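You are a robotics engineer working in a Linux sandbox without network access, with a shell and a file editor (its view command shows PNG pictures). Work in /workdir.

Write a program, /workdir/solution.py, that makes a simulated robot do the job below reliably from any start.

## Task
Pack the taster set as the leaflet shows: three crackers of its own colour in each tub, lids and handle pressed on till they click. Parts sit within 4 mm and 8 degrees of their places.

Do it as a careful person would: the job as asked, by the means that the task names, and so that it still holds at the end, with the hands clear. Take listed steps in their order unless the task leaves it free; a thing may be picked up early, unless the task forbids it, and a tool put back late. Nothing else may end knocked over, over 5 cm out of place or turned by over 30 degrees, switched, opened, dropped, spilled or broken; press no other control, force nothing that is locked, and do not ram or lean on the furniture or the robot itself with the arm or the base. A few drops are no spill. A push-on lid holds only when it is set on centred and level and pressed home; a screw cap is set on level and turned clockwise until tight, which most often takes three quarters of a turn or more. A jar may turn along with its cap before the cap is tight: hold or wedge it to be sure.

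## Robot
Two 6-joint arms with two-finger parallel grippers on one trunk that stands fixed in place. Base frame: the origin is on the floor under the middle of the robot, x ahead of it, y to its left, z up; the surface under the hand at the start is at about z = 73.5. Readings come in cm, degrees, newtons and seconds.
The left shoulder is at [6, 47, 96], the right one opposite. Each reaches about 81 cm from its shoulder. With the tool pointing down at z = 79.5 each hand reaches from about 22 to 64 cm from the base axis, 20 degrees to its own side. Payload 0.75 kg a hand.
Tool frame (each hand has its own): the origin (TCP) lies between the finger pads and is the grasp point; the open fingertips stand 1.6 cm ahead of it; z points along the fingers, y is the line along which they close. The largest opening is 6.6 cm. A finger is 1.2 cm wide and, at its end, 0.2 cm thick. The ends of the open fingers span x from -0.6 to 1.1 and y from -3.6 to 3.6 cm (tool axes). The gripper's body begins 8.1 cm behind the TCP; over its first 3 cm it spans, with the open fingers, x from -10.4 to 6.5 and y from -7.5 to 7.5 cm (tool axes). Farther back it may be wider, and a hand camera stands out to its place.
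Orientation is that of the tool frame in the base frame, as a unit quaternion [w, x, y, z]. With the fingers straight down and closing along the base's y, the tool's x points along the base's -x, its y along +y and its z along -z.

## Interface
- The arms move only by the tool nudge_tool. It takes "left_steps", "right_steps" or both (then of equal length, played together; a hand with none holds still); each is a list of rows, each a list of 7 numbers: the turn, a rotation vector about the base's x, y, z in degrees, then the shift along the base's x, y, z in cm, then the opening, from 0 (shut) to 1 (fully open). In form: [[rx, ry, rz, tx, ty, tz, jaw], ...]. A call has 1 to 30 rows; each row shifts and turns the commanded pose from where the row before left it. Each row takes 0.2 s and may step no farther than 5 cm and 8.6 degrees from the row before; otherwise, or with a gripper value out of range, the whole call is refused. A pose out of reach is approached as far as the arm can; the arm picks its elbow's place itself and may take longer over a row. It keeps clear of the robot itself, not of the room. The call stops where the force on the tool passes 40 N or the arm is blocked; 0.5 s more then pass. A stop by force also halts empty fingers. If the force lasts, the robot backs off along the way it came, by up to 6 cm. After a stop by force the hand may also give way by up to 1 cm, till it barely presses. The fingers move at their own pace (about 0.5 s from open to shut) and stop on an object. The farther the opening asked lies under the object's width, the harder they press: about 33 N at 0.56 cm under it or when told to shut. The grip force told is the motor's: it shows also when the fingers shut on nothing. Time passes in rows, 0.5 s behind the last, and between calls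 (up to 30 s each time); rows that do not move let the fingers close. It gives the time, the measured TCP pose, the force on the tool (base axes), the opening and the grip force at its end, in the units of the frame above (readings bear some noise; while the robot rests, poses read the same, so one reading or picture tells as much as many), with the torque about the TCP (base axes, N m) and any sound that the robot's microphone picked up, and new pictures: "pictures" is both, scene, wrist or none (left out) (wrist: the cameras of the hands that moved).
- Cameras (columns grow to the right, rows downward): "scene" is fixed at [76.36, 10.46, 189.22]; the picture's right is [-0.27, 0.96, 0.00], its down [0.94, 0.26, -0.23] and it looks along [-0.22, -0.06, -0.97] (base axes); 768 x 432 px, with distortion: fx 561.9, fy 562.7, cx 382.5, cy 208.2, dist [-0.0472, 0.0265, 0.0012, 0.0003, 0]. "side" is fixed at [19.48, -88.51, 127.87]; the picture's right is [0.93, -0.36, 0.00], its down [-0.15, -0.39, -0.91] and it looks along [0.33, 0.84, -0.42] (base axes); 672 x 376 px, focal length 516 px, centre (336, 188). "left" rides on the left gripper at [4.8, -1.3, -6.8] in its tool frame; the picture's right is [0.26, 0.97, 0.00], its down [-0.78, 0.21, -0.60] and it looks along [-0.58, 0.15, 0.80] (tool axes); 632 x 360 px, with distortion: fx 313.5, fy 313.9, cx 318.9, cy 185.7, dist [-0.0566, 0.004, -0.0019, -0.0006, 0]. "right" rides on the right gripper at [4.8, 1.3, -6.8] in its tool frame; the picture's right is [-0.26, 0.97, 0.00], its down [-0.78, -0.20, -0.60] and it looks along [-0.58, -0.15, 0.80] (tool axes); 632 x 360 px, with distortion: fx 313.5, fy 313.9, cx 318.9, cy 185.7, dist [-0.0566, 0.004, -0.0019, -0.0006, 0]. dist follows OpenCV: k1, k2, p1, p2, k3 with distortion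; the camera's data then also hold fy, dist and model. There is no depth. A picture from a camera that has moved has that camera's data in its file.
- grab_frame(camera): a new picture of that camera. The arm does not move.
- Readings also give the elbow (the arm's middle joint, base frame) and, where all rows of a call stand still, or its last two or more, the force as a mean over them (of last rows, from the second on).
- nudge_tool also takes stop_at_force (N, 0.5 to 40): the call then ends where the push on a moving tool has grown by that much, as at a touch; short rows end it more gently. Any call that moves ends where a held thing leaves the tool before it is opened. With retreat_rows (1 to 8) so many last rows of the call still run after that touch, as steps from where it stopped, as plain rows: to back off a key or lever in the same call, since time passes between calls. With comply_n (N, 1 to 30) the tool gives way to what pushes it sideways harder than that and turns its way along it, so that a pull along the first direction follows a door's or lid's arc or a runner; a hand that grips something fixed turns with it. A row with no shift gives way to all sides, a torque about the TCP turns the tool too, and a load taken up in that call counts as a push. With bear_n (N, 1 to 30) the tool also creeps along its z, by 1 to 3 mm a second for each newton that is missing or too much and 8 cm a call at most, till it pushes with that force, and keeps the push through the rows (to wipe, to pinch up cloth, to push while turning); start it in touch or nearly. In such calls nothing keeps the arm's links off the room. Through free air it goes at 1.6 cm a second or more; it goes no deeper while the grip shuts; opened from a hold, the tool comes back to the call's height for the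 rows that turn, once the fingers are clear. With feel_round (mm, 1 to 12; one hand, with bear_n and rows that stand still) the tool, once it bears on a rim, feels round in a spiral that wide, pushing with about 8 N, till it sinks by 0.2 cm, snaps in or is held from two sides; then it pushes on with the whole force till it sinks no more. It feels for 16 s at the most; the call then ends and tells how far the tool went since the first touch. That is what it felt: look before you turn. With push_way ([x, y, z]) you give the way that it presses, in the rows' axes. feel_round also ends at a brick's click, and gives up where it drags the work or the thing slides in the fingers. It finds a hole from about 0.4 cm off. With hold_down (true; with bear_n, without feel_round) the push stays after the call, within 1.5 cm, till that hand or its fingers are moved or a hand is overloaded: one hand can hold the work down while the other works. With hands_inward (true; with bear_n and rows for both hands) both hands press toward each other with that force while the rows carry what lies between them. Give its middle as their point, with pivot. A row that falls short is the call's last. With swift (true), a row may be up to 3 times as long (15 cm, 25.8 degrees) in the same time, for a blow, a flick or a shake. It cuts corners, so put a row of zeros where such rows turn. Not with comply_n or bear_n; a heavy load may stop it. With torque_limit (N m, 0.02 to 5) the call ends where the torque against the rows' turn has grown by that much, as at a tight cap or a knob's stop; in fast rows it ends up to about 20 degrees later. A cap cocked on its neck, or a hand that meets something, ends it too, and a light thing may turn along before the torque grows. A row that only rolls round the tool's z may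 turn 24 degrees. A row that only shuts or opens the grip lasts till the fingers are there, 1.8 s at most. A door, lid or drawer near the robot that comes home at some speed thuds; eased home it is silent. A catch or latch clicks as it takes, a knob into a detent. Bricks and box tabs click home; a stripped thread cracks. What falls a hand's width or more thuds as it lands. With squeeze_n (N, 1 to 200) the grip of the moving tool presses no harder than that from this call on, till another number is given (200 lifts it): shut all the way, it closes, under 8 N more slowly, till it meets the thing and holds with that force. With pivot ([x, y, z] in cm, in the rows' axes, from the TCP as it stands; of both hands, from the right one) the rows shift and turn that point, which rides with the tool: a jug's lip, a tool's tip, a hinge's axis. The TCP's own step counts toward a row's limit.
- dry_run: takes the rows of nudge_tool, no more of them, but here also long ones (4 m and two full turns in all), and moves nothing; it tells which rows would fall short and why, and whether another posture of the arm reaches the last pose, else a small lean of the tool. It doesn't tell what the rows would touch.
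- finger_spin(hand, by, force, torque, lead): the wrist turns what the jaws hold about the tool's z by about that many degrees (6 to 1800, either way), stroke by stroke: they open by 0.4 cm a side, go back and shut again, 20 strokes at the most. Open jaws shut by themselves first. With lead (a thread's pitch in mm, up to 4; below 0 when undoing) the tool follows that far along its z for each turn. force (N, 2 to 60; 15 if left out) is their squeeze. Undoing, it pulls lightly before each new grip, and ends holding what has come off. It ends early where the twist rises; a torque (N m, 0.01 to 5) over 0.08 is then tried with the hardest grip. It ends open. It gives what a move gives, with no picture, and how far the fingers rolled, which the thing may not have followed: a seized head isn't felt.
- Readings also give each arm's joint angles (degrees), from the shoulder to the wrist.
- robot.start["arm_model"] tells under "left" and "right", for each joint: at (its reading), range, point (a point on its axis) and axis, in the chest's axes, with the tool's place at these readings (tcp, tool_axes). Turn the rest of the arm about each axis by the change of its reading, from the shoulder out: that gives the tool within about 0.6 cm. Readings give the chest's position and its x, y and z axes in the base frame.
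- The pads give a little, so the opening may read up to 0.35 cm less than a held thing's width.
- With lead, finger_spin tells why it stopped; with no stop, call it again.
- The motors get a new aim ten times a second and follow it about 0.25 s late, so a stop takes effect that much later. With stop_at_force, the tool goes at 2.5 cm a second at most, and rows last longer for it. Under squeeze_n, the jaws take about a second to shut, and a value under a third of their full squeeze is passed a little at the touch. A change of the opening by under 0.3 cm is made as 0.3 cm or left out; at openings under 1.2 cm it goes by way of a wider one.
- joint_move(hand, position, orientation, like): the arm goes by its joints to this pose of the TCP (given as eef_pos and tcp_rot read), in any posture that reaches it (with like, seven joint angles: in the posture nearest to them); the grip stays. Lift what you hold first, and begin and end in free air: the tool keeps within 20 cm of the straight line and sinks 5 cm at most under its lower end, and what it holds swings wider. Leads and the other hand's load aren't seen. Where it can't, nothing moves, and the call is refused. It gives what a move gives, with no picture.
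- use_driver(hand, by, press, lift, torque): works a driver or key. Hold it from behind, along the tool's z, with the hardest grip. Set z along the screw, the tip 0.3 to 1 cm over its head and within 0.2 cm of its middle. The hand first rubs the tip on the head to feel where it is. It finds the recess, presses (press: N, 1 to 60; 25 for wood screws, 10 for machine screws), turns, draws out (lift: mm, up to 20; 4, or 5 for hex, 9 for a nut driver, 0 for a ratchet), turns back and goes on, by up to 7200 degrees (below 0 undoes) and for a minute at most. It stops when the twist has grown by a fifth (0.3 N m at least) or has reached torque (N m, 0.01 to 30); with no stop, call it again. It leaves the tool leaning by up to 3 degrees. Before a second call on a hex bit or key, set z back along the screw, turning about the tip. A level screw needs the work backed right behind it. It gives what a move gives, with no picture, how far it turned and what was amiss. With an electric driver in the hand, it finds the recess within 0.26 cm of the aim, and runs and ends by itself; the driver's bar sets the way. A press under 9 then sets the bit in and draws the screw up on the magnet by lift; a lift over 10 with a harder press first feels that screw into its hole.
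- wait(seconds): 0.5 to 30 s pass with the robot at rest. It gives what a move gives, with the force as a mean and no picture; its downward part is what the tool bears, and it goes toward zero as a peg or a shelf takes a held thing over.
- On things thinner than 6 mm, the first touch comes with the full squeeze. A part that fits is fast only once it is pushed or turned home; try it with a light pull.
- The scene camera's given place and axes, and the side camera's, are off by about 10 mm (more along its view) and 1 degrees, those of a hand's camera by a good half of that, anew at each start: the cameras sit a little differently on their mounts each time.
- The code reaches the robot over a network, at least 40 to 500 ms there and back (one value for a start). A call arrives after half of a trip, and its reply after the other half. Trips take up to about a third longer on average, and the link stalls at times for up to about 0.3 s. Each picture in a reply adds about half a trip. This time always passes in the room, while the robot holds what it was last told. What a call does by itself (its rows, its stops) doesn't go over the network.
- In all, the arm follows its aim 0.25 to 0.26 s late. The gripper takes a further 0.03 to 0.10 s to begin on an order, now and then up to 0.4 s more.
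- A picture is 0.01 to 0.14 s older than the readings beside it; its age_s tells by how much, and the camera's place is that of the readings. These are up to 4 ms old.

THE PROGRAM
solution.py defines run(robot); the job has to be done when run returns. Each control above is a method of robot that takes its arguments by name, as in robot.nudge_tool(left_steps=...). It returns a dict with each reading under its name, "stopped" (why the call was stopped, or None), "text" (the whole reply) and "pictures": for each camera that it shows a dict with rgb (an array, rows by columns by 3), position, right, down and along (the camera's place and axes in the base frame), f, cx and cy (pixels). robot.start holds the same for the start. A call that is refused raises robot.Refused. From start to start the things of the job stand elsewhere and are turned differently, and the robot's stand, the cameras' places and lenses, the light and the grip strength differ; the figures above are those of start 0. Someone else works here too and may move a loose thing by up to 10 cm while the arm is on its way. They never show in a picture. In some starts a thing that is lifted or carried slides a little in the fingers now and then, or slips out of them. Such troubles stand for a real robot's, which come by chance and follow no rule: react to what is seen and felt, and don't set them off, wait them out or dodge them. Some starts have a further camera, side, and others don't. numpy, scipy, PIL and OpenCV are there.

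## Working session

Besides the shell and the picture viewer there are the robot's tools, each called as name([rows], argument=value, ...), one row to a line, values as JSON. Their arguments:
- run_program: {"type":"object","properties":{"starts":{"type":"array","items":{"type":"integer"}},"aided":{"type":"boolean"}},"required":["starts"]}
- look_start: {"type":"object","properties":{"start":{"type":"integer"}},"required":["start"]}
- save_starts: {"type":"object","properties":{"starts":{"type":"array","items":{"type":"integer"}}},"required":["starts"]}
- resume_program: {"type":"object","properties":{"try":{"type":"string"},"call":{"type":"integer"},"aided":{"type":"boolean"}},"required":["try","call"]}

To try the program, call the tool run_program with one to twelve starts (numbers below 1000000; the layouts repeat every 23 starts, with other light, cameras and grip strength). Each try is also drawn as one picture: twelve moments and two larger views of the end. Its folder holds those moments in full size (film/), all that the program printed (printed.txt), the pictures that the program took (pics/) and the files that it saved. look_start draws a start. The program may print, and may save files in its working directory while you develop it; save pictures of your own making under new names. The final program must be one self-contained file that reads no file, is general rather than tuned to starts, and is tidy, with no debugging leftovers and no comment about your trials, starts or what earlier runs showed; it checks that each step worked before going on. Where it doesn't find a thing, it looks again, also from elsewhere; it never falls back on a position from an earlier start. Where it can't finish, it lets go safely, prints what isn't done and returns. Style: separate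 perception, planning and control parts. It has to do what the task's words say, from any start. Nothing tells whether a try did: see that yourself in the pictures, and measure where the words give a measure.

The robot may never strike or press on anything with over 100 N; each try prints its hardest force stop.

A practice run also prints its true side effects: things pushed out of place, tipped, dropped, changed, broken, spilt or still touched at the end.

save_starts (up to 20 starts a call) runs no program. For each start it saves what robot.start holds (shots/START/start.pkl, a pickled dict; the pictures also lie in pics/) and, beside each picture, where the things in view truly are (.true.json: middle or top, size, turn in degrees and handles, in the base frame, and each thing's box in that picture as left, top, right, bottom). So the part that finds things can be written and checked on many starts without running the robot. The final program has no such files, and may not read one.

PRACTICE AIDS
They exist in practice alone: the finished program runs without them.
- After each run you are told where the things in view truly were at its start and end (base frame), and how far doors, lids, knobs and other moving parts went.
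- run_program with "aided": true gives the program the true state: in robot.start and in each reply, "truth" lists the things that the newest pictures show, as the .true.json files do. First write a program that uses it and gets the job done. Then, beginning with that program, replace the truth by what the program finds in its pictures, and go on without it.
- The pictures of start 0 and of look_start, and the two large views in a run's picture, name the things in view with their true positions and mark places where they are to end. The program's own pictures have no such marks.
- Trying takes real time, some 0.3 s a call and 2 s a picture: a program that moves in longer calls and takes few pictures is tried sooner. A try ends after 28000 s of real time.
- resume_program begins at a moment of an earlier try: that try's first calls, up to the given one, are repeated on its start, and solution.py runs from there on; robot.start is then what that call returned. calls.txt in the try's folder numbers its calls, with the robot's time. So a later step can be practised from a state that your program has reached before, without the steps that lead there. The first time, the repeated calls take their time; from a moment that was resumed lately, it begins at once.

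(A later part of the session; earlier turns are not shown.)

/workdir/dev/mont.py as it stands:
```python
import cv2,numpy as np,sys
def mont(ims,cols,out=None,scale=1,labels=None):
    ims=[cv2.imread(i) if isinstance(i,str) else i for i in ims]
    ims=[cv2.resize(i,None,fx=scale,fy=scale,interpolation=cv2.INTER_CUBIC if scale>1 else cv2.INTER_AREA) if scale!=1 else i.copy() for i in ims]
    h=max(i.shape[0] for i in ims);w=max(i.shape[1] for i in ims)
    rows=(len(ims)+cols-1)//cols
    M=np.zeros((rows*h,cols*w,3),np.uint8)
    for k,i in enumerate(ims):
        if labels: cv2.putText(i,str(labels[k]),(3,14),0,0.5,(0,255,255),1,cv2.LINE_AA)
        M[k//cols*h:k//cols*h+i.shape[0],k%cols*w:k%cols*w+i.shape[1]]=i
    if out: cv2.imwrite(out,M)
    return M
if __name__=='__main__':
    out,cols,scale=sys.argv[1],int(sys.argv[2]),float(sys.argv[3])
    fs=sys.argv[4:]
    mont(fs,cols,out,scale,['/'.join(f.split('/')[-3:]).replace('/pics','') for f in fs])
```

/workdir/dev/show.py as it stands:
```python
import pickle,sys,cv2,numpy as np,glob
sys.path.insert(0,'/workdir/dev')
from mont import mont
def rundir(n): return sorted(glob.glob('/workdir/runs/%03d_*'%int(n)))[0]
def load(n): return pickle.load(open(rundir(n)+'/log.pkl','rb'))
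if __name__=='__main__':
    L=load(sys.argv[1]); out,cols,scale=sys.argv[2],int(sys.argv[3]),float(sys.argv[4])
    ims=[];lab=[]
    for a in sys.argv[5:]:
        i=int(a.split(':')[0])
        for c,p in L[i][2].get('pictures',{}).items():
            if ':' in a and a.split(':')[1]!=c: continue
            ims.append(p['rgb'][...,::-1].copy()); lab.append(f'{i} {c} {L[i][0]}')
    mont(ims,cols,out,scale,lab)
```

View /workdir/v/a.png

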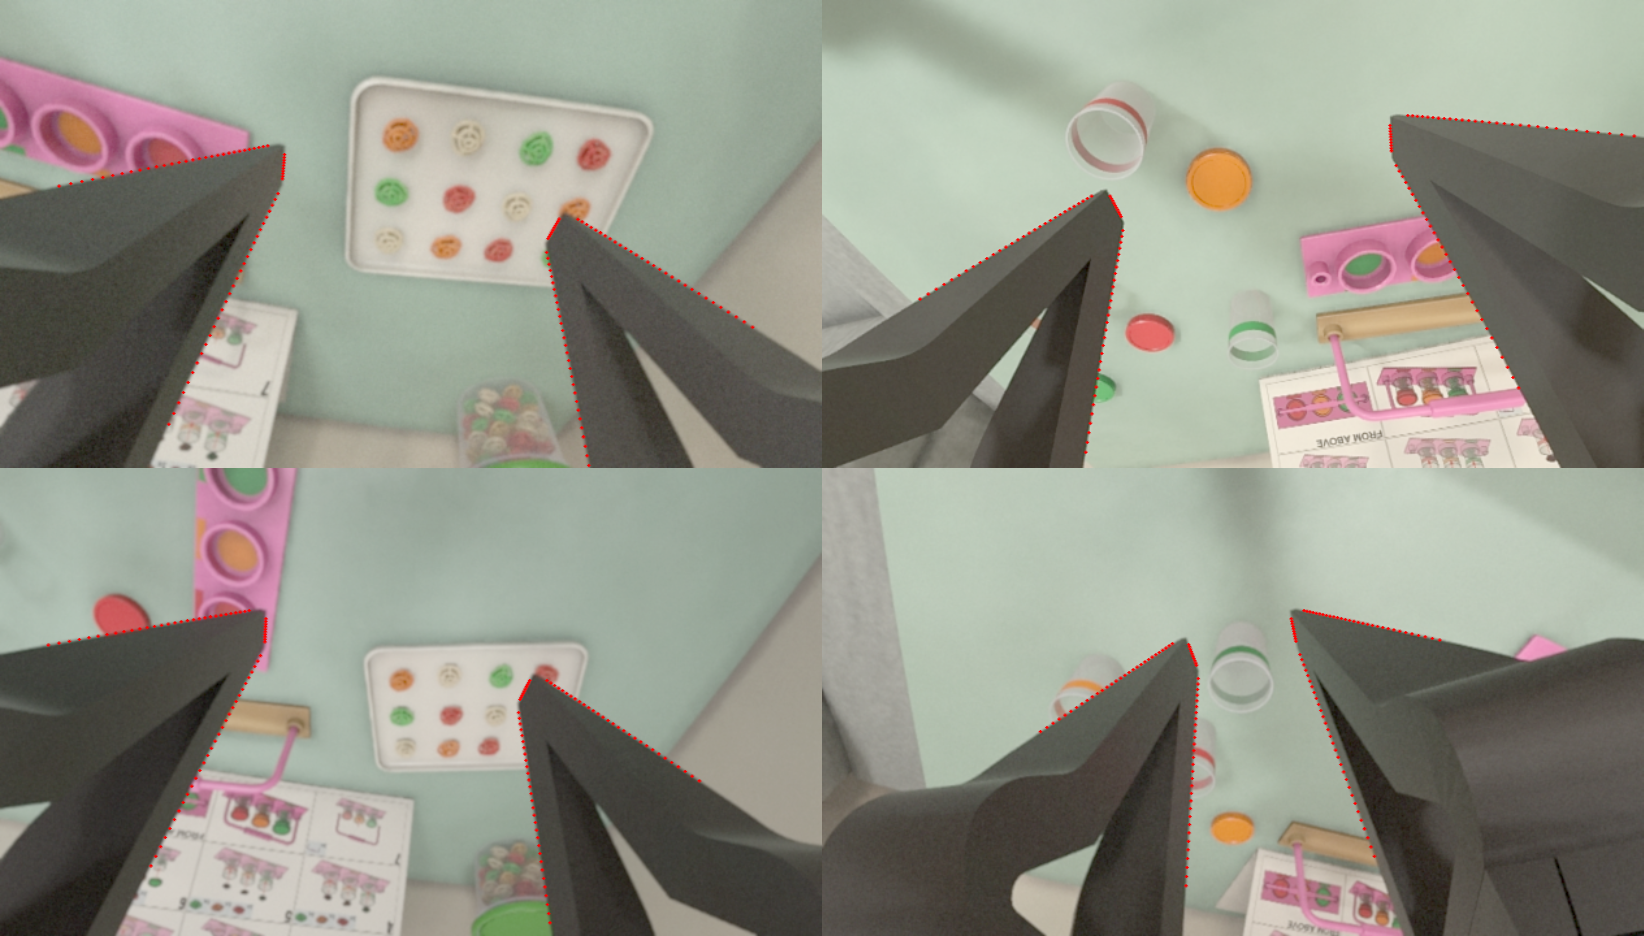

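```bash
cd /workdir; cat dev/fric.py; python - <<'E'
import sys; sys.path.insert(0,'/workdir/dev')
from show import *
L=load(6)
print(L[0][2]['text'][:1500] if 'text' in L[0][2] else L[0][2].keys())
print(L[5][2]['text'])
L=load(7)
for t,k,r in L:
    if r.get('stopped'): print(t,r['text'][:700]); break
p=load(4)[2][2]['pictures']['left']; print({k:v for k,v in p.items() if k!='rgb'})
import json
zs=[]
for s in range(23):
    st=pickle.load(open(f'/workdir/shots/{s}/start.pkl','rb'))
    T=json.load(open(f'shots/{s}/pics/000_scene.true.json'))['things']
    print(s,[t['foot_top_z'][0] for t in T if 'carrier' in t['name']],st['left_eef_pos'],st['right_eef_pos'],st['chest position'],list(st['pictures']))
E
python dev/fric.py; cd dev; python errfit.py | grep -A1 'off+g '
```

```text
import sys; sys.path.insert(0,'/workdir/dev')
from kin import *; from base import *
from scipy.optimize import least_squares
exec(open('/workdir/dev/errfit.py').read().split("for run in")[0].split("D=pickle")[1].split("\n",1)[1])
for run in ('005_start15','005_start19'):
  L=pickle.load(open(f'runs/{run}/log.pkl','rb'))
  for h in('right','left'):
    def f(x,show=False):
        p=np.array(L[0][2][h+'_eef_pos'])+x[:3]; R=rv(x[3:6])@q2R(L[0][2][h+'_tcp_rot']); rows=[]
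        for j,(t,k,r) in enumerate(L[:48]):
            if h+'_steps' not in k: continue
            qs=[]
            for s in k[h+'_steps']:
                qs.append((p,R)); p=p+s[3:6]; R=rv(s[:3])@R
            qc=ik(h,p,R); tp=np.array(r[h+'_eef_pos']); q=ik(h,tp,q2R(r[h+'_tcp_rot'])); ql=ik(h,*qs[-1])
            if ql is None or qc is None: rows.append(np.zeros(6)); continue
            v=np.degrees(qc-ql); e=np.degrees(qc-q)
            rows.append(e-x[6:12]*np.tanh(v/.3)-x[12:18]*grav(h,q))
            ax,pt,*_=frames(h,q); tau=(np.cross(tp-pt,r[h+'_force'])*ax).sum(1)/100+ax@r[h+'_wrist_torque']
            if show: print(j,e,rows[-1],v.round(1),tau)
        return np.r_[np.concatenate(rows),x*.01]
    r=least_squares(f,np.zeros(18),loss='soft_l1',f_scale=.2); x=r.x
    print(run,h,x[:6],'fric',x[6:12],'sag',x[12:],'rms',r.fun[:-18].reshape(-1,6).std(0),np.degrees(Rot.from_matrix(DOWN@q2R(L[0][2][h+'_tcp_rot']).T).as_rotvec()))
    if run.endswith('15') and h=='left': f(x,1)
clock: 0.0
left_eef_pos: [36.93, 19.46, 98.51]
left_tcp_rot: [-0.005, 0.002, 1.0, 0.004]
left_force: [-0.4, -0.5, 0.6]
left_wrist_torque: [0.04, 0.03, 0.0]
left_gripper_width: 6.61
left_grasp_force: 0.0
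left_joint angles: [41.7, 12.3, 0.0, 88.5, 0.1, 80.1, 41.4]
left_elbow: [15.1, 38.9, 124.0]
right_eef_pos: [39.03, -14.47, 97.15]
right_tcp_rot: [-0.005, -0.002, 1.0, -0.005]
right_force: [-0.5, 0.2, -0.7]
right_wrist_torque: [-0.02, 0.02, 0.02]
right_gripper_width: 6.61
right_grasp_force: 0.1
right_joint angles: [44.6, 22.5, 0.0, 75.8, 0.0, 82.6, 44.3]
right_elbow: [18.11, -35.1, 121.4]
chest position: [-0.0, -0.01, 95.99]
chest axes: [[1.0, 0.0, 0.0], [0.0, 1.0, 0.0], [0.0, 0.0, 1.0]]
clock: 7.5
left_eef_pos: [30.14, 39.86, 100.32]
left_tcp_rot: [-0.001, 0.142, 0.99, -0.005]
left_force: [5.5, -1.8, -0.6]
left_wrist_torque: [-0.06, -0.23, -0.01]
left_gripper_width: 6.61
left_grasp_force: 0.1
left_joint angles: [16.0, -19.2, 0.0, 120.7, 0.6, 78.5, -0.4]
left_elbow: [1.89, 48.2, 126.3]
right_eef_pos: [29.7, -0.18, 90.07]
right_tcp_rot: [0.081, -0.524, 0.846, 0.059]
right_force: [-6.9, -10.9, 1.0]
right_wrist_torque: [-0.08, -0.02, 0.02]
right_gripper_width: 6.61
right_grasp_force: 0.0
right_joint angles: [62.8, 29.7, 0.0, 78.7, 1.2, 60.1, -1.4]
right_elbow: [15.21, -29.21, 119.1]
right joints allow a turn about the tool's z of: [170.0, -170.0]
chest position: [-0.0, -0.01, 95.99]
chest axes: [[1.0, 0.0, 0.0], [0.0, 1.0, 0.0], [0.0, 0.0, 1.0]]
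{'position': array([ 42.61,  22.58, 106.66]), 'right': array([ 0.006 ,  0.9964, -0.0849]), 'down': array([0.5727, 0.0663, 0.817 ]), 'along': array([ 0.8197, -0.0535, -0.5702]), 'f': 313.5, 'cx': 318.9, 'cy': 185.7, 'fy': 313.9, 'dist': array([-0.0566,  0.004 , -0.0019, -0.0006,  0.    ]), 'model': 'radial', 'age_s': 0.046}
0 [73.5] [45.45, 30.02, 99.73] [34.29, -7.99, 99.11] [-0.01, -0.0, 96.0] ['scene', 'right', 'left', 'side']
1 [73.5] [35.61, 21.79, 107.0] [34.67, -6.17, 98.5] [-0.01, -0.01, 96.0] ['scene', 'right', 'left', 'side']
2 [73.5] [41.39, 33.81, 107.07] [27.8, -7.53, 104.81] [-0.01, -0.0, 95.98] ['scene', 'right', 'left', 'side']
3 [73.5] [35.85, 21.48, 106.1] [28.47, -4.54, 104.71] [0.02, 0.02, 96.01] ['scene', 'right', 'left', 'side']
4 [73.5] [35.53, 22.01, 107.44] [27.72, -7.91, 104.02] [0.01, -0.01, 96.0] ['scene', 'right', 'left', 'side']
5 [73.5] [36.6, 20.05, 99.81] [33.52, -10.78, 98.81] [-0.0, -0.0, 95.99] ['scene', 'right', 'left', 'side']
6 [73.5] [44.69, 32.63, 99.23] [34.15, -8.64, 102.73] [0.01, 0.01, 96.02] ['scene', 'right', 'left', 'side']
7 [73.5] [44.61, 34.32, 97.29] [34.54, -6.59, 97.15] [-0.01, 0.0, 96.0] ['scene', 'right', 'left', 'side']
8 [73.5] [37.4, 18.27, 97.2] [33.13, -11.96, 102.42] [-0.02, -0.01, 96.0] ['scene', 'right', 'left', 'side']
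9 [73.5] [35.12, 22.54, 103.05] [28.66, -2.99, 103.62] [0.0, -0.01, 95.99] ['scene', 'right', 'left', 'side']
10 [73.5] [35.38, 22.3, 105.53] [39.57, -12.94, 96.88] [-0.0, -0.0, 96.0] ['scene', 'right', 'left', 'side']
11 [73.5] [27.27, 9.65, 106.97] [37.96, -17.23, 99.05] [0.0, -0.0, 95.99] ['scene', 'right', 'left', 'side']
12 [73.5] [31.61, 15.83, 103.13] [38.86, -14.85, 97.76] [-0.0, -0.0, 96.0] ['scene', 'right', 'left', 'side']
13 [73.5] [34.54, 23.49, 106.02] [35.07, -3.93, 102.3] [-0.03, 0.01, 95.99] ['scene', 'right', 'left', 'side']
14 [73.5] [35.57, 21.88, 105.17] [39.77, -12.27, 97.1] [0.01, -0.02, 96.0] ['scene', 'right', 'left', 'side']
15 [73.5] [36.93, 19.46, 98.51] [39.03, -14.47, 97.15] [-0.0, -0.01, 95.99] ['scene', 'right', 'left', 'side']
16 [73.5] [38.77, 24.5, 97.43] [33.4, -11.27, 104.43] [-0.01, -0.01, 96.01] ['scene', 'right', 'left', 'side']
17 [73.5] [37.38, 30.1, 106.19] [34.66, -6.12, 97.96] [-0.0, 0.01, 96.0] ['scene', 'right', 'left', 'side']
18 [73.5] [45.37, 37.41, 99.97] [27.95, -7.25, 104.86] [-0.01, -0.0, 96.01] ['scene', 'right', 'left', 'side']
19 [73.5] [36.23, 20.73, 104.71] [33.37, -11.29, 100.69] [0.0, -0.01, 96.01] ['scene', 'right', 'left', 'side']
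20 [73.5] [34.49, 23.52, 106.92] [28.75, -2.23, 107.15] [-0.0, -0.0, 96.01] ['scene', 'right', 'left', 'side']
21 [73.5] [41.69, 27.92, 99.93] [33.83, -9.74, 101.09] [0.0, -0.0, 96.01] ['scene', 'right', 'left', 'side']
22 [73.5] [37.7, 17.85, 100.22] [27.71, -8.11, 105.33] [0.0, 0.01, 96.0] ['scene', 'right', 'left', 'side']
005_start15 right [ 0.15 -0.11  1.07  0.91 -0.9  -0.06] fric [0.14 0.94 0.49 0.29 0.29 0.36] sag [ 0.   -0.19 -0.03 -0.79 -0.02  3.5 ] rms [0.18 0.44 0.32 0.36 0.32 0.31] [ 0.57 -0.57 -0.23]
005_start15 left [-0.04  0.01  0.65 -0.73 -0.67  0.11] fric [0.06 0.84 0.47 0.23 0.35 0.21] sag [ 0.   -0.17 -0.05  0.66  0.2   7.14] rms [0.13 0.32 0.28 0.2  0.26 0.32] [-0.46 -0.57  0.23]
1 [ 0.2  -1.24  0.2  -0.24  0.25  0.34] [ 0.14  0.17 -0.07 -0.14 -0.11  0.13] [ 3.7 -4.4  3.6 -0.1  0.7  8.1] [ 0.05  0.05 -2.57 -0.04 -2.03 -0.04]
25 [-0.12 -0.18 -0.81 -0.45 -0.11  0.55] [-0.06 -0.01 -0.15 -0.3   0.18  0.35] [-0.8  4.3 -1.8 -4.1 -4.4  7.2] [-0.07  0.12  2.54  0.23  1.58  0.04]
26 [-0.22 -0.6  -0.46 -0.16  0.   -0.37] [-0.16  0.12  0.21  0.15 -0.36 -0.16] [-0.6  5.  -9.5 -0.6  6.5 -6.4] [0.3  1.7  4.15 0.13 3.14 0.06]
27 [-0.16 -2.3   0.29 -0.08 -0.22 -0.07] [-0.22 -0.07  0.01  0.16  0.09 -0.28] [ 1.4 -1.1  2.5 -0.9 -1.9  7.9] [ 0.45  0.31 -3.59  0.27 -2.63  0.07]
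28 [ 0.07 -1.89  0.24  0.47 -0.43 -0.17] [ 0.13  0.03 -0.07  0.38 -0.11  0.03] [ -5.5  -1.7   6.4  19.8  -3.9 -26.5] [-0.28  1.09 -2.67  0.19 -1.26 -0.1 ]
29 [-0.12 -0.71 -0.05  0.31 -0.2   0.13] [-0.18 -0.05  0.63 -0.01 -0.56 -0.06] [  1.    4.9 -10.2   0.9   8.4   6.6] [ 0.09  1.67  4.3   0.05  3.23 -0.01]
30 [-0.15 -0.66  0.6   0.3  -0.81 -0.34] [-0.09  0.01  0.33  0.06 -0.49 -0.11] [-1.3  0.8  1.5  0.4 -3.  -7.3] [ 0.41 -2.41 -1.4   0.04  0.05 -0.01]
31 [-0.17 -1.58 -1.03  0.07  0.54 -0.26] [-0.11 -0.72 -0.36 -0.02  0.18 -0.06] [-1.8  0.3 -1.4  0.3  1.7 -8.4] [ 0.32  2.31  0.49  0.01 -0.83  0.02]
32 [-0.16 -0.19 -1.01  0.    0.43  0.22] [-0.21  0.39 -0.34  0.02  0.06  0.03] [ 1.9  1.5 -2.2 -1.3  2.2  8.6] [-0.6   0.23  3.08  0.36  2.18  0.06]
33 [ 0.22 -0.67 -0.58 -0.47  0.36  1.11] [ 0.27 -0.43  0.06 -0.48  0.02  1.32] [ -3.7   1.2  -1.3   1.6   4.9 -10.2] [ 0.46  0.28  2.63 -0.59  1.12 -0.08]
34 [ 0.01 -0.38 -1.06 -0.05  1.01  0.11] [-0.05  0.04 -0.39  0.19  0.6  -0.1 ] [ 3.1  2.5 -5.5 -4.6  5.8 10.7] [0.04 0.52 3.19 0.1  1.81 0.06]
35 [ 0.04 -0.49 -0.82  0.05  0.57  0.21] [ 0.1   0.19 -0.15  0.06  0.21  0.42] [-1.5  3.7 -5.7  1.7  4.  -7.5] [ 0.96  0.69  3.49 -0.42  2.5  -0.04]
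36 [ 0.22 -1.74  0.25 -0.16 -0.2   0.36] [ 0.16  0.24 -0.04  0.1  -0.06  0.15] [ 2.  -2.3  2.6 -4.2 -0.2 11. ] [-0.    0.29 -3.52  0.17 -2.3   0.05]
37 [ 0.03 -0.3  -1.    0.36  0.54  0.22] [-0.03  0.11 -0.32  0.24  0.17  0.03] [ 1.5  1.4 -3.7 -0.   4.2  7.6] [-0.49  0.88  3.44  0.03  2.   -0.02]
38 [-0.27 -2.05  0.19  0.63 -0.17 -0.59] [-0.21 -0.85 -0.08  0.42  0.13 -0.36] [ -2.4  -0.    0.8   2.1  -0.9 -10.2] [ 0.09  0.42 -3.45 -0.01 -2.26 -0.04]
39 [ 0.2  -1.6  -0.04 -0.11 -0.04  0.22] [ 0.14 -0.84 -0.34  0.1   0.23  0.02] [ 2.3  0.1  4.8 -3.9 -8.   8.9] [-0.27  0.95 -2.5   0.05 -1.41  0.12]
40 [-0.   -0.56 -0.7  -0.15  0.41 -0.07] [ 0.06  0.03 -0.03  0.17  0.03  0.14] [-1.1  3.5 -6.9 -0.3  5.6 -6.5] [ 0.2   0.14  3.11 -0.04  2.26  0.06]
41 [ 0.03 -2.1   0.39 -0.31  0.02  0.28] [-0.03 -0.16  0.1  -0.16  0.    0.08] [ 2.5 -0.4  1.  -4.2 -0.  11.8] [ 0.56  0.84 -2.66  0.07 -1.85  0.06]
42 [-0.05 -0.56 -0.67  0.04  0.53  0.08] [-0.11 -0.03 -0.02 -0.03  0.21 -0.11] [ 3.6  4.1 -5.9 -1.   6.2  7.7] [-1.51  0.23  2.83  0.49  1.89  0.05]
43 [-0.13 -2.36 -0.12  0.71  0.54 -0.38] [-0.07 -0.23  0.55  0.28  0.18 -0.13] [ -3.5  -2.9  -0.8   7.1   2.3 -10. ] [ 0.46  2.65  0.63  0.26 -0.9  -0.01]
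44 [-0.03 -0.47 -0.28  0.02  0.11 -0.29] [ 0.03  0.19  0.4  -0.02 -0.26 -0.08] [-1.7  3.3 -5.8  0.6  4.6 -7.6] [ 0.29  0.96  3.68 -0.41  2.68 -0.04]
45 [ 0.06 -1.78  0.27 -0.21 -0.36  0.2 ] [-0.    0.17 -0.02 -0.06 -0.16  0.01] [ 2.3 -0.5  1.7 -4.4 -0.3 11.9] [-0.15  0.24 -3.29 -0.14 -1.83  0.06]
46 [-0.18 -0.53 -0.39  0.01  0.15 -0.08] [-0.12 -0.03  0.27 -0.14 -0.27  0.14] [-1.1  2.3 -3.2  3.2  1.8 -9. ] [ 0.52  0.38  3.21 -0.16  1.79 -0.09]
47 [ 0.11 -1.3   0.37 -0.01  0.19 -0.04] [ 0.05  0.11  0.28  0.04 -0.18 -0.25] [ 3.4 -3.   0.2 -0.1  4.4  3.2] [-0.19  0.09 -2.32 -0.06 -1.87  0.02]
005_start19 right [ 0.09  0.03  1.15  1.02 -0.65 -0.06] fric [0.07 0.98 0.58 0.26 0.42 0.17] sag [ 0.   -0.19 -0.08 -0.5   1.34  8.2 ] rms [0.12 0.39 0.25 0.19 0.26 0.2 ] [ 0.8  -0.46 -0.34]
005_start19 left [ 0.05 -0.01  0.58 -0.75 -0.8   0.05] fric [-0.03  0.78  0.49  0.2   0.3   0.26] sag [ 0.   -0.09 -0.2  -0.52 -0.67  6.6 ] rms [0.15 0.38 0.32 0.22 0.24 0.24] [-0.46 -0.34  0.23]
005_start15 right 13 off+g rms [0.04 0.06 0.04 0.2  0.11 0.09] 
   a [ 0.75  0.27 -0.63 -2.09 -0.62  2.69] b [-0.   -0.01  0.27  0.51 -0.09  0.  ] cam [ 0.26 -0.14 -0.5  -0.2  -0.66  0.12] base [0.54 0.01 0.   0.  ] scale -0.55 lash [ 0.  0. -0. -0.  0.  0.]
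--
005_start15 left 19 off+g rms [0.03 0.04 0.05 0.32 0.14 0.11] 
   a [-1.28  1.34 -1.24  3.8   0.45 -0.25] b [ 0.   -0.07  0.18  0.36  0.56 -0.12] cam [ 0.61  0.36 -0.23  0.24 -0.22 -0.08] base [ 0.46 -0.03  0.02  0.  ] scale -0.49 lash [-0.  0. -0.  0.  0. -0.]
--
005_start19 right 12 off+g rms [0.08 0.03 0.07 0.23 0.34 0.32] 
   a [-0.04 -0.41 -0.12  0.35 -0.38 -3.17] b [-0.   -0.01  0.22  1.08  0.61  0.05] cam [ 0.62 -0.62  0.92 -0.66 -0.51 -0.01] base [-0.07  0.01  0.01  0.  ] scale 0.51 lash [ 0. -0. -0.  0.  0.  0.]
--
005_start19 left 18 off+g rms [0.06 0.09 0.05 0.22 0.23 0.19] 
   a [-0.78  0.5  -0.51  1.45 -2.27 -1.51] b [ 0.   -0.05  0.36  0.34  0.12 -0.09] cam [ 0.51  0.36 -0.52 -0.42 -0.21 -0.12] base [-0.28  0.01 -0.01 -0.  ] scale -0.66 lash [ 0.  0. -0.  0.  0. -0.]
```

```bash
mkdir -p /workdir/src && cd /workdir && df -h . | tail -1 && cat > src/10_geometry.py <<'E'
"""Packs the taster set: tubs into the carrier, crackers into the tubs, then lids and handle.

Lengths are in cm and angles in radians unless a name says otherwise.  Poses are 4 x 4 matrices.
The file has five parts: geometry, perception, planning, control and the job itself.
"""
import itertools

import cv2
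import numpy as np
from scipy.optimize import least_squares
from scipy.spatial.transform import Rotation

# ======================================================================================
# Geometry: poses, the arms' kinematics and the sizes of the parts
# ======================================================================================

DEG = np.pi / 180
TABLE = 73.5
UP = np.array([0.0, 0.0, 1.0])
SIDES = ("left", "right")


def unit(v):
    v = np.asarray(v, float)
    return v / (np.linalg.norm(v, axis=-1, keepdims=True) + 1e-12)


def wrap(angle):
    return (angle + np.pi) % (2 * np.pi) - np.pi


def turn(vector):
    """Rotation matrix of a rotation vector."""
    return cv2.Rodrigues(np.asarray(vector, float))[0]


def turn_vector(matrix):
    return Rotation.from_matrix(matrix[:3, :3]).as_rotvec()


def about_y(angle):
    c, s = np.cos(angle), np.sin(angle)
    return np.array([[c, 0, s], [0, 1, 0], [-s, 0, c]])


def about_z(angle):
    c, s = np.cos(angle), np.sin(angle)
    return np.array([[c, -s, 0], [s, c, 0], [0, 0, 1]])


def pose(place=(0, 0, 0), axes=None):
    out = np.eye(4)
    out[:3, 3] = place
    if axes is not None:
        out[:3, :3] = axes
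    return out


def inverse(frame):
    return pose(-frame[:3, :3].T @ frame[:3, 3], frame[:3, :3].T)


def apply(frame, points):
    return np.asarray(points, float) @ frame[:3, :3].T + frame[:3, 3]


def shifted(frame, shift):
    return pose(frame[:3, 3] + shift, frame[:3, :3])


def raised(frame, height):
    return shifted(frame, UP * height)


def nudged(frame, step):
    """The frame shifted by step[:3] and turned about its origin by step[3:], in outer axes."""
    return pose(frame[:3, 3] + step[:3], turn(step[3:]) @ frame[:3, :3])


def difference(frame, other):
    """The step that takes `other` to `frame`."""
    return np.r_[frame[:3, 3] - other[:3, 3], turn_vector(frame[:3, :3] @ other[:3, :3].T)]


def heading(frame):
    return np.arctan2(frame[1, 0], frame[0, 0])


def tilt(frame):
    return np.arccos(np.clip(frame[2, 2], -1, 1))


def standing(x, y, yaw=0.0, z=TABLE):
    return pose((x, y, z), about_z(yaw))


def gap(a, b):
    """Distance between two frames as seen from above."""
    return np.linalg.norm(a[:2, 3] - b[:2, 3])


SHOULDER = {"left": np.array([6.0, 47.0, 96.0]), "right": np.array([6.0, -47.0, 96.0])}
UPPER_ARM = np.array([5.955, 0.0, 30.0])
FOREARM = 30.0
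WRIST_TO_TCP = 19.96
TOOL_DOWN = np.diag([-1.0, 1.0, -1.0])


def links(side, q):
    """Joint axes, a point on each, and the tool's pose, for six joint angles."""
    upper = about_z(q[0]) @ about_y(q[1])
    fore = upper @ about_y(q[2])
    rolled = fore @ about_z(q[3])
    hand = rolled @ about_y(q[4]) @ about_z(q[5])
    elbow = SHOULDER[side] + upper @ UPPER_ARM
    wrist = elbow + fore[:, 2] * FOREARM
    axes = np.array([UP, upper[:, 1], upper[:, 1], fore[:, 2], rolled[:, 1], hand[:, 2]])
    points = np.array([SHOULDER[side], SHOULDER[side], elbow, wrist, wrist, wrist])
    return axes, points, pose(wrist + hand[:, 2] * WRIST_TO_TCP, hand)


def forward(side, q):
    return links(side, q)[2]


def wrist_reach(side, tool):
    return np.linalg.norm(tool[:3, 3] - tool[:3, 2] * WRIST_TO_TCP - SHOULDER[side])


def joints_for(side, tool):
    """Joint angles (elbow up) for a tool pose; a pose too far away gives the stretched arm."""
    wrist = tool[:3, 3] - tool[:3, 2] * WRIST_TO_TCP - SHOULDER[side]
    upper, crook = np.linalg.norm(UPPER_ARM), np.arctan2(UPPER_ARM[0], UPPER_ARM[2])
    bend = np.arccos(np.clip((wrist @ wrist - upper ** 2 - FOREARM ** 2) / (2 * upper * FOREARM), -1, 1))
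    waist = np.arctan2(wrist[1], wrist[0])
    shoulder = (np.arctan2(np.hypot(*wrist[:2]), wrist[2]) - crook
                - np.arctan2(FOREARM * np.sin(bend), upper + FOREARM * np.cos(bend)))
    m = (about_z(waist) @ about_y(shoulder + bend + crook)).T @ tool[:3, :3]
    return np.array([waist, shoulder, bend + crook, np.arctan2(m[1, 2], m[0, 2]),
                     np.arccos(np.clip(m[2, 2], -1, 1)), np.arctan2(m[2, 1], -m[2, 0])])


def gravity_torques(side, q):
    """What the arm's own weight asks of each joint, in N m."""
    axes, points, tool = links(side, q)
    shoulder, elbow, wrist = points[1:4]
    masses = ((0.79, 0.3 * shoulder + 0.7 * elbow, 2), (0.32, 0.65 * elbow + 0.35 * wrist, 3),
              (0.41, 0.15 * elbow + 0.85 * wrist, 4), (0.11, wrist + tool[:3, 2] * 4.7, 5),
              (0.75, wrist + tool[:3, :3] @ [-1.5, 0, 10], 6))
    torques = np.zeros(6)
    for mass, centre, count in masses:
        lever = centre - points[:count]
        torques[:count] += 0.0981 * mass * (lever[:, 0] * axes[:count, 1] - lever[:, 1] * axes[:count, 0])
    return torques


class ArmModel:
    """Links an arm's readings to where its hand and camera really are."""

    FLEX = np.array([0, -0.03, 0.25, 0.5, 0.3, 0]) * DEG

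    def __init__(self, side):
        self.side = side
        self.offsets = np.zeros(6)
        self.flex = self.FLEX.copy()
        self.mount = np.eye(4)

    def true_pose(self, q):
        return forward(self.side, q + self.offsets + self.flex * gravity_torques(self.side, q))

    def readings_for(self, tool):
        q = joints_for(self.side, tool) - self.offsets
        return q - self.flex * gravity_torques(self.side, q)


def read_joints(reply, side):
    """Joint angles from the tool's read pose, which is finer than the joint readings."""
    w, x, y, z = reply[side + "_tcp_rot"]
    return joints_for(side, pose(reply[side + "_eef_pos"], Rotation.from_quat([x, y, z, w]).as_matrix()))
E
cat > dev/harness.py <<'E'

# ---- development harness ----
import pickle as _pk, traceback as _tb
np.set_printoptions(precision=2, suppress=True, linewidth=220)
class _Log:
    def __init__(s, robot):
        s._r = robot; s.start = robot.start; s.Refused = robot.Refused; s.log = [('start', {}, s._pack(robot.start))]; s.truth = {}
        s._see(robot.start)
    def _see(s, r):
        if r.get('truth'): s.truth = r['truth']
    def _pack(s, r):
        r = dict(r)
        r['pictures'] = {c: dict(p, rgb=cv2.imencode('.png', p['rgb'], [cv2.IMWRITE_PNG_COMPRESSION, 1])[1]) for c, p in (r.get('pictures') or {}).items()}
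        return r
    def __getattr__(s, name):
        f = getattr(s._r, name)
        def g(**k):
            try: r = f(**k)
            except s.Refused as e:
                s.log.append((name, k, {'refused': str(e)})); raise
            s.log.append((name, k, s._pack(r))); s._see(r); return r
        return g
_run = run
def run(robot):
    global LOG
    LOG = _Log(robot)
    try: _run(LOG)
    except Exception: print(_tb.format_exc())
    finally: _pk.dump(LOG.log, open('log.pkl', 'wb'))
E
cat > dev/x1.py <<'E'

PLAY=np.array([.1,.88,.5,.25,.32,.25])*DEG
SAG=np.array([0,-.18,-.06,0,0,0])*DEG
class H:
    def __init__(s,robot,side):
        s.r=robot; s.side=side; s.last=robot.start
    def q(s): return read_joints(s.last,s.side)
    def T(s): return forward(s.side,s.q())
    def send(s,cmds,**k):
        rows=[]
        for c in cmds:
            d=difference(c,s.cmd); n=int(max(1,np.ceil(np.linalg.norm(d[:3])/4.5),np.ceil(np.linalg.norm(d[3:])/(8*DEG))))
            rows+=[list(d[3:]/DEG/n)+list(d[:3]/n)+[1.]]*n; s.cmd=c
        s.last=s.r.nudge_tool(**{s.side+'_steps':rows+[[0]*6+[1.]]*k.get('hold',0)})
    def slack(s):
        q=s.q(); return joints_for(s.side,s.cmd)-q-SAG*gravity_torques(s.side,q)
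    def move(s,T,kappa=1.,hold=0):
        T0=s.T(); d=difference(T,T0); n=int(max(1,np.ceil(np.linalg.norm(d[:3])/3),np.ceil(np.linalg.norm(d[3:])/(6*DEG))))
        q=s.q(); sl=s.slack(); out=[]
        tol=np.array([.02,.03,.04,.25,.25,.4])*DEG
        for i in range(1,n+1):
            q2=joints_for(s.side,nudged(T0,d*i/n)); e=q2-q
            if n>1: sl=np.where(abs(e)>tol,np.sign(e)*PLAY*kappa,sl)
            else: sl=np.where(e>tol,np.maximum(sl,kappa*PLAY),np.where(e<-tol,np.minimum(sl,-kappa*PLAY),sl))
            out.append(forward(s.side,q2+sl+SAG*gravity_torques(s.side,q2))); q=q2
        s.send(out,hold=hold)
    def trim(s,T,kappa,hold=0):
        q=s.q(); now=s.T(); ax,pt,_=links(s.side,q)
        e=joints_for(s.side,T)-q; e[3:]=np.where(abs(e[3:])>.6*DEG,e[3:],0)
        J=np.cross(ax,now[:3,3]-pt).T
        e[:3]=np.linalg.solve(J[:,:3],T[:3,3]-now[:3,3]-J[:,3:]@e[3:])
        e[:3]=np.where(abs(e[:3])*np.linalg.norm(J[:,:3],axis=0)>.025,e[:3],0)
        sl=s.slack(); sl=np.where(e>0,np.maximum(sl,kappa*PLAY),np.where(e<0,np.minimum(sl,-kappa*PLAY),sl))
        s.send([forward(s.side,q+e+sl+SAG*gravity_torques(s.side,q))],hold=hold)
def lean_pose(side,p,lean,yaw=0):
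    az=np.arctan2(p[1]-SHOULDER[side][1],p[0]-SHOULDER[side][0])
    return pose(p,about_z(az+yaw*DEG)@about_y(-lean*DEG)@TOOL_DOWN)
def run(robot):
    rng=np.random.default_rng(1)
    for side,sg in(('left',1),('right',-1)):
        h=H(robot,side); T=lean_pose(side,[32,sg*35,100],0)
        x,y,z,w=Rotation.from_matrix(T[:3,:3]).as_quat()
        h.last=robot.joint_move(hand=side,position=list(T[:3,3]),orientation=[w,x,y,z]); h.cmd=T
        print(h.last['text'].split('clock')[0],h.last['stopped'],difference(h.T(),T),h.slack()/DEG)
        h.send([T]); print(difference(h.T(),T),h.slack()/DEG)
    def show(tag,T):
        d=difference(h.T(),T); print(tag,'mm',d[:3]*10,'deg',d[3:]/DEG,'dq',(h.q()-joints_for(side,T))/DEG,'slack',h.slack()/DEG)
    for i in range(12):
        p=np.array([30,rng.uniform(-7,7),88]); T=lean_pose(side,p,12,20)
        h.move(raised(T,6)); show('up  ',raised(T,6))
        h.move(T,hold=1); show('down',T)
        for rep in range(2):
            for k in range(5):
                h.trim(T,[.6,.85][i%2],hold=(i//2)%2); show('  trim',T)
                if np.linalg.norm(difference(h.T(),T)[:3])<.045: break
            if rep==0: T=shifted(T,np.r_[rng.normal(0,.15,2),0]); show(' new',T)
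E
cat src/10_geometry.py dev/x1.py dev/harness.py > solution.py
```

```text
/dev/vda        252G  1.7G   80G   3% /
```

run_program(starts=[15], aided=true)

```text
start 15: the program ran to its end; ended at 142 s after 147 calls; force stops 0; side effects: none; picture: runs/008_start15/film.png
truly, at the start (base frame, cm): pink tub carrier middle [45.3, 3.0, 74.7], turned 178.0 degrees; green taster tub middle [42.6, -25.7, 77.1], turned 43.0 degrees; green wheel cracker middle [44.6, 33.2, 74.7], turned -163.0 degrees; green wheel cracker middle [43.8, 20.2, 74.7], turned 109.0 degrees; green wheel cracker middle [56.7, 32.6, 74.7], turned -119.0 degrees; orange taster tub middle [50.4, -37.4, 77.1], turned -163.0 degrees; orange wheel cracker middle [39.2, 23.0, 74.7], turned -127.0 degrees; orange wheel cracker middle [52.1, 35.2, 74.7], turned 56.0 degrees; orange wheel cracker middle [51.4, 22.7, 74.7], turned 39.0 degrees; red taster tub middle [54.5, -26.7, 77.1], turned 42.0 degrees; red wheel cracker middle [47.0, 37.7, 74.7], turned 53.0 degrees; red wheel cracker middle [46.7, 25.6, 74.7], turned -45.0 degrees; red wheel cracker middle [53.8, 27.5, 74.7], turned 142.0 degrees; green taster lid middle [69.8, -39.4, 74.1], turned 50.0 degrees; orange taster lid middle [68.8, -17.4, 74.1], turned 1.0 degrees; red taster lid middle [45.6, -9.9, 74.1], turned -35.0 degrees
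truly, at the end (base frame, cm): pink tub carrier middle [45.3, 3.0, 74.7], turned 178.0 degrees; green taster tub middle [42.6, -25.7, 77.1], turned 43.0 degrees; green wheel cracker middle [44.6, 33.2, 74.7], turned -163.0 degrees; green wheel cracker middle [43.8, 20.2, 74.7], turned 109.0 degrees; green wheel cracker middle [56.7, 32.6, 74.7], turned -119.0 degrees; orange taster tub middle [50.4, -37.4, 77.1], turned -163.0 degrees; orange wheel cracker middle [39.2, 23.0, 74.7], turned -127.0 degrees; orange wheel cracker middle [52.1, 35.2, 74.7], turned 56.0 degrees; orange wheel cracker middle [51.4, 22.7, 74.7], turned 39.0 degrees; red taster tub middle [54.5, -26.7, 77.1], turned 42.0 degrees; red wheel cracker middle [47.0, 37.7, 74.7], turned 53.0 degrees; red wheel cracker middle [46.7, 25.6, 74.7], turned -45.0 degrees; red wheel cracker middle [53.8, 27.5, 74.7], turned 142.0 degrees; green taster lid middle [69.8, -39.4, 74.1], turned 50.0 degrees; orange taster lid middle [68.8, -17.4, 74.1], turned 1.0 degrees; red taster lid middle [45.6, -9.9, 74.1], turned -35.0 degrees
-0.04  0.19]
  trim mm [ 1.17 -0.75 -0.4 ] deg [ 0.05 -0.11  0.09] dq [-0.16 -0.02  0.13 -0.01 -0.19 -0.27] slack [ 0.26 -0.55 -0.63 -0.08  0.03  0.18]
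  trim mm [0.37 0.55 0.4 ] deg [ 0.21 -0.12  0.09] dq [-0.01 -0.05  0.03  0.05 -0.21 -0.15] slack [ 0.28 -0.57 -0.52 -0.14  0.05  0.06]
  trim mm [-0.53 -0.65 -0.4 ] deg [-0.04 -0.22  0.4 ] dq [ 0.07 -0.13  0.31 -0.16 -0.23 -0.28] slack [ 0.19 -0.49  0.14  0.07  0.07  0.19]
  trim mm [-1.43 -1.45 -0.9 ] deg [-0.19 -0.03  0.34] dq [ 0.09 -0.17  0.44 -0.09 -0.11 -0.23] slack [ 0.18  0.61 -0.59  0.   -0.05  0.14]
  trim mm [-1.03 -1.05 -0.6 ] deg [-0.03 -0.07  0.58] dq [ 0.03 -0.17  0.41  0.06 -0.21 -0.61] slack [-0.05  0.75 -0.93 -0.15  0.05  0.52]
up   mm [-0.4  -2.82  1.1 ] deg [-0.05 -0.06 -0.08] dq [-0.07 -0.62  0.84 -0.08 -0.2  -0.  ] slack [ 0.17  1.49 -1.34 -0.17  0.52  0.25]
down mm [-0.8  -2.72  0.3 ] deg [-0.12  0.04 -0.23] dq [-0.04 -0.5   0.81 -0.06 -0.19  0.2 ] slack [ 0.14  1.37 -0.31 -0.12 -0.13  0.05]
  trim mm [-1.   -1.52 -3.6 ] deg [-0.29  0.2  -0.13] dq [ 0.01  0.1   0.5   0.03 -0.27  0.11] slack [ 0.15  1.2  -0.78 -0.21 -0.05  0.14]
  trim mm [0.   0.38 2.2 ] deg [ 0.43 -0.22 -0.34] dq [ 0.04 -0.41  0.35 -0.06 -0.46  0.37] slack [ 0.12 -0.45 -0.91 -0.12  0.14 -0.12]
  trim mm [-0.    0.98  2.3 ] deg [ 0.66 -0.51 -0.04] dq [ 0.11 -0.51  0.54 -0.16 -0.87  0.13] slack [ 0.05  1.07 -1.1  -0.02  0.55  0.12]
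  trim mm [-0.5  -0.22  2.9 ] deg [ 0.27 -0.1   0.09] dq [ 0.02 -0.46  0.26  0.07 -0.09 -0.1 ] slack [-0.05  1.53 -1.37 -0.24  0.64  0.35]
  trim mm [-0.5   0.28  0.  ] deg [-0.13  0.01  0.02] dq [ 0.08  0.08 -0.16 -0.08  0.2   0.11] slack [-0.19  1.42 -1.13 -0.09  0.35  0.14]
 new mm [-1.47 -0.72  0.  ] deg [-0.13  0.01  0.02] dq [ 0.13 -0.18  0.31 -0.08 -0.01  0.14] slack [-0.19  1.42 -1.13 -0.09  0.35  0.14]
  trim mm [ 0.53  0.28 -0.4 ] deg [-0.04  0.12 -0.22] dq [-0.05  0.17 -0.23  0.05  0.14  0.17] slack [-0.11  1.25 -0.9  -0.22  0.2   0.11]
  trim mm [-0.87 -2.72 -0.4 ] deg [-0.45  0.21 -0.13] dq [-0.04 -0.23  0.42 -0.06  0.29  0.14] slack [ 0.11 -0.47 -0.1  -0.11  0.05  0.14]
  trim mm [-0.67 -2.32 -0.2 ] deg [-0.36  0.13 -0.22] dq [-0.02 -0.23  0.39 -0.11  0.2   0.26] slack [ 0.14  1.09 -1.04 -0.06  0.14  0.02]
  trim mm [1.13 1.18 2.4 ] deg [ 0.27 -0.08 -0.08] dq [-0.07 -0.03 -0.4   0.06  0.14  0.  ] slack [ 0.24  1.2  -0.8  -0.23  0.2   0.28]
  trim mm [-2.17 -3.32 -4.2 ] deg [-0.93  0.41 -0.19] dq [ 0.08  0.13  0.47 -0.16  0.37  0.37] slack [ 0.13  1.11 -0.16 -0.01 -0.03 -0.09]
```

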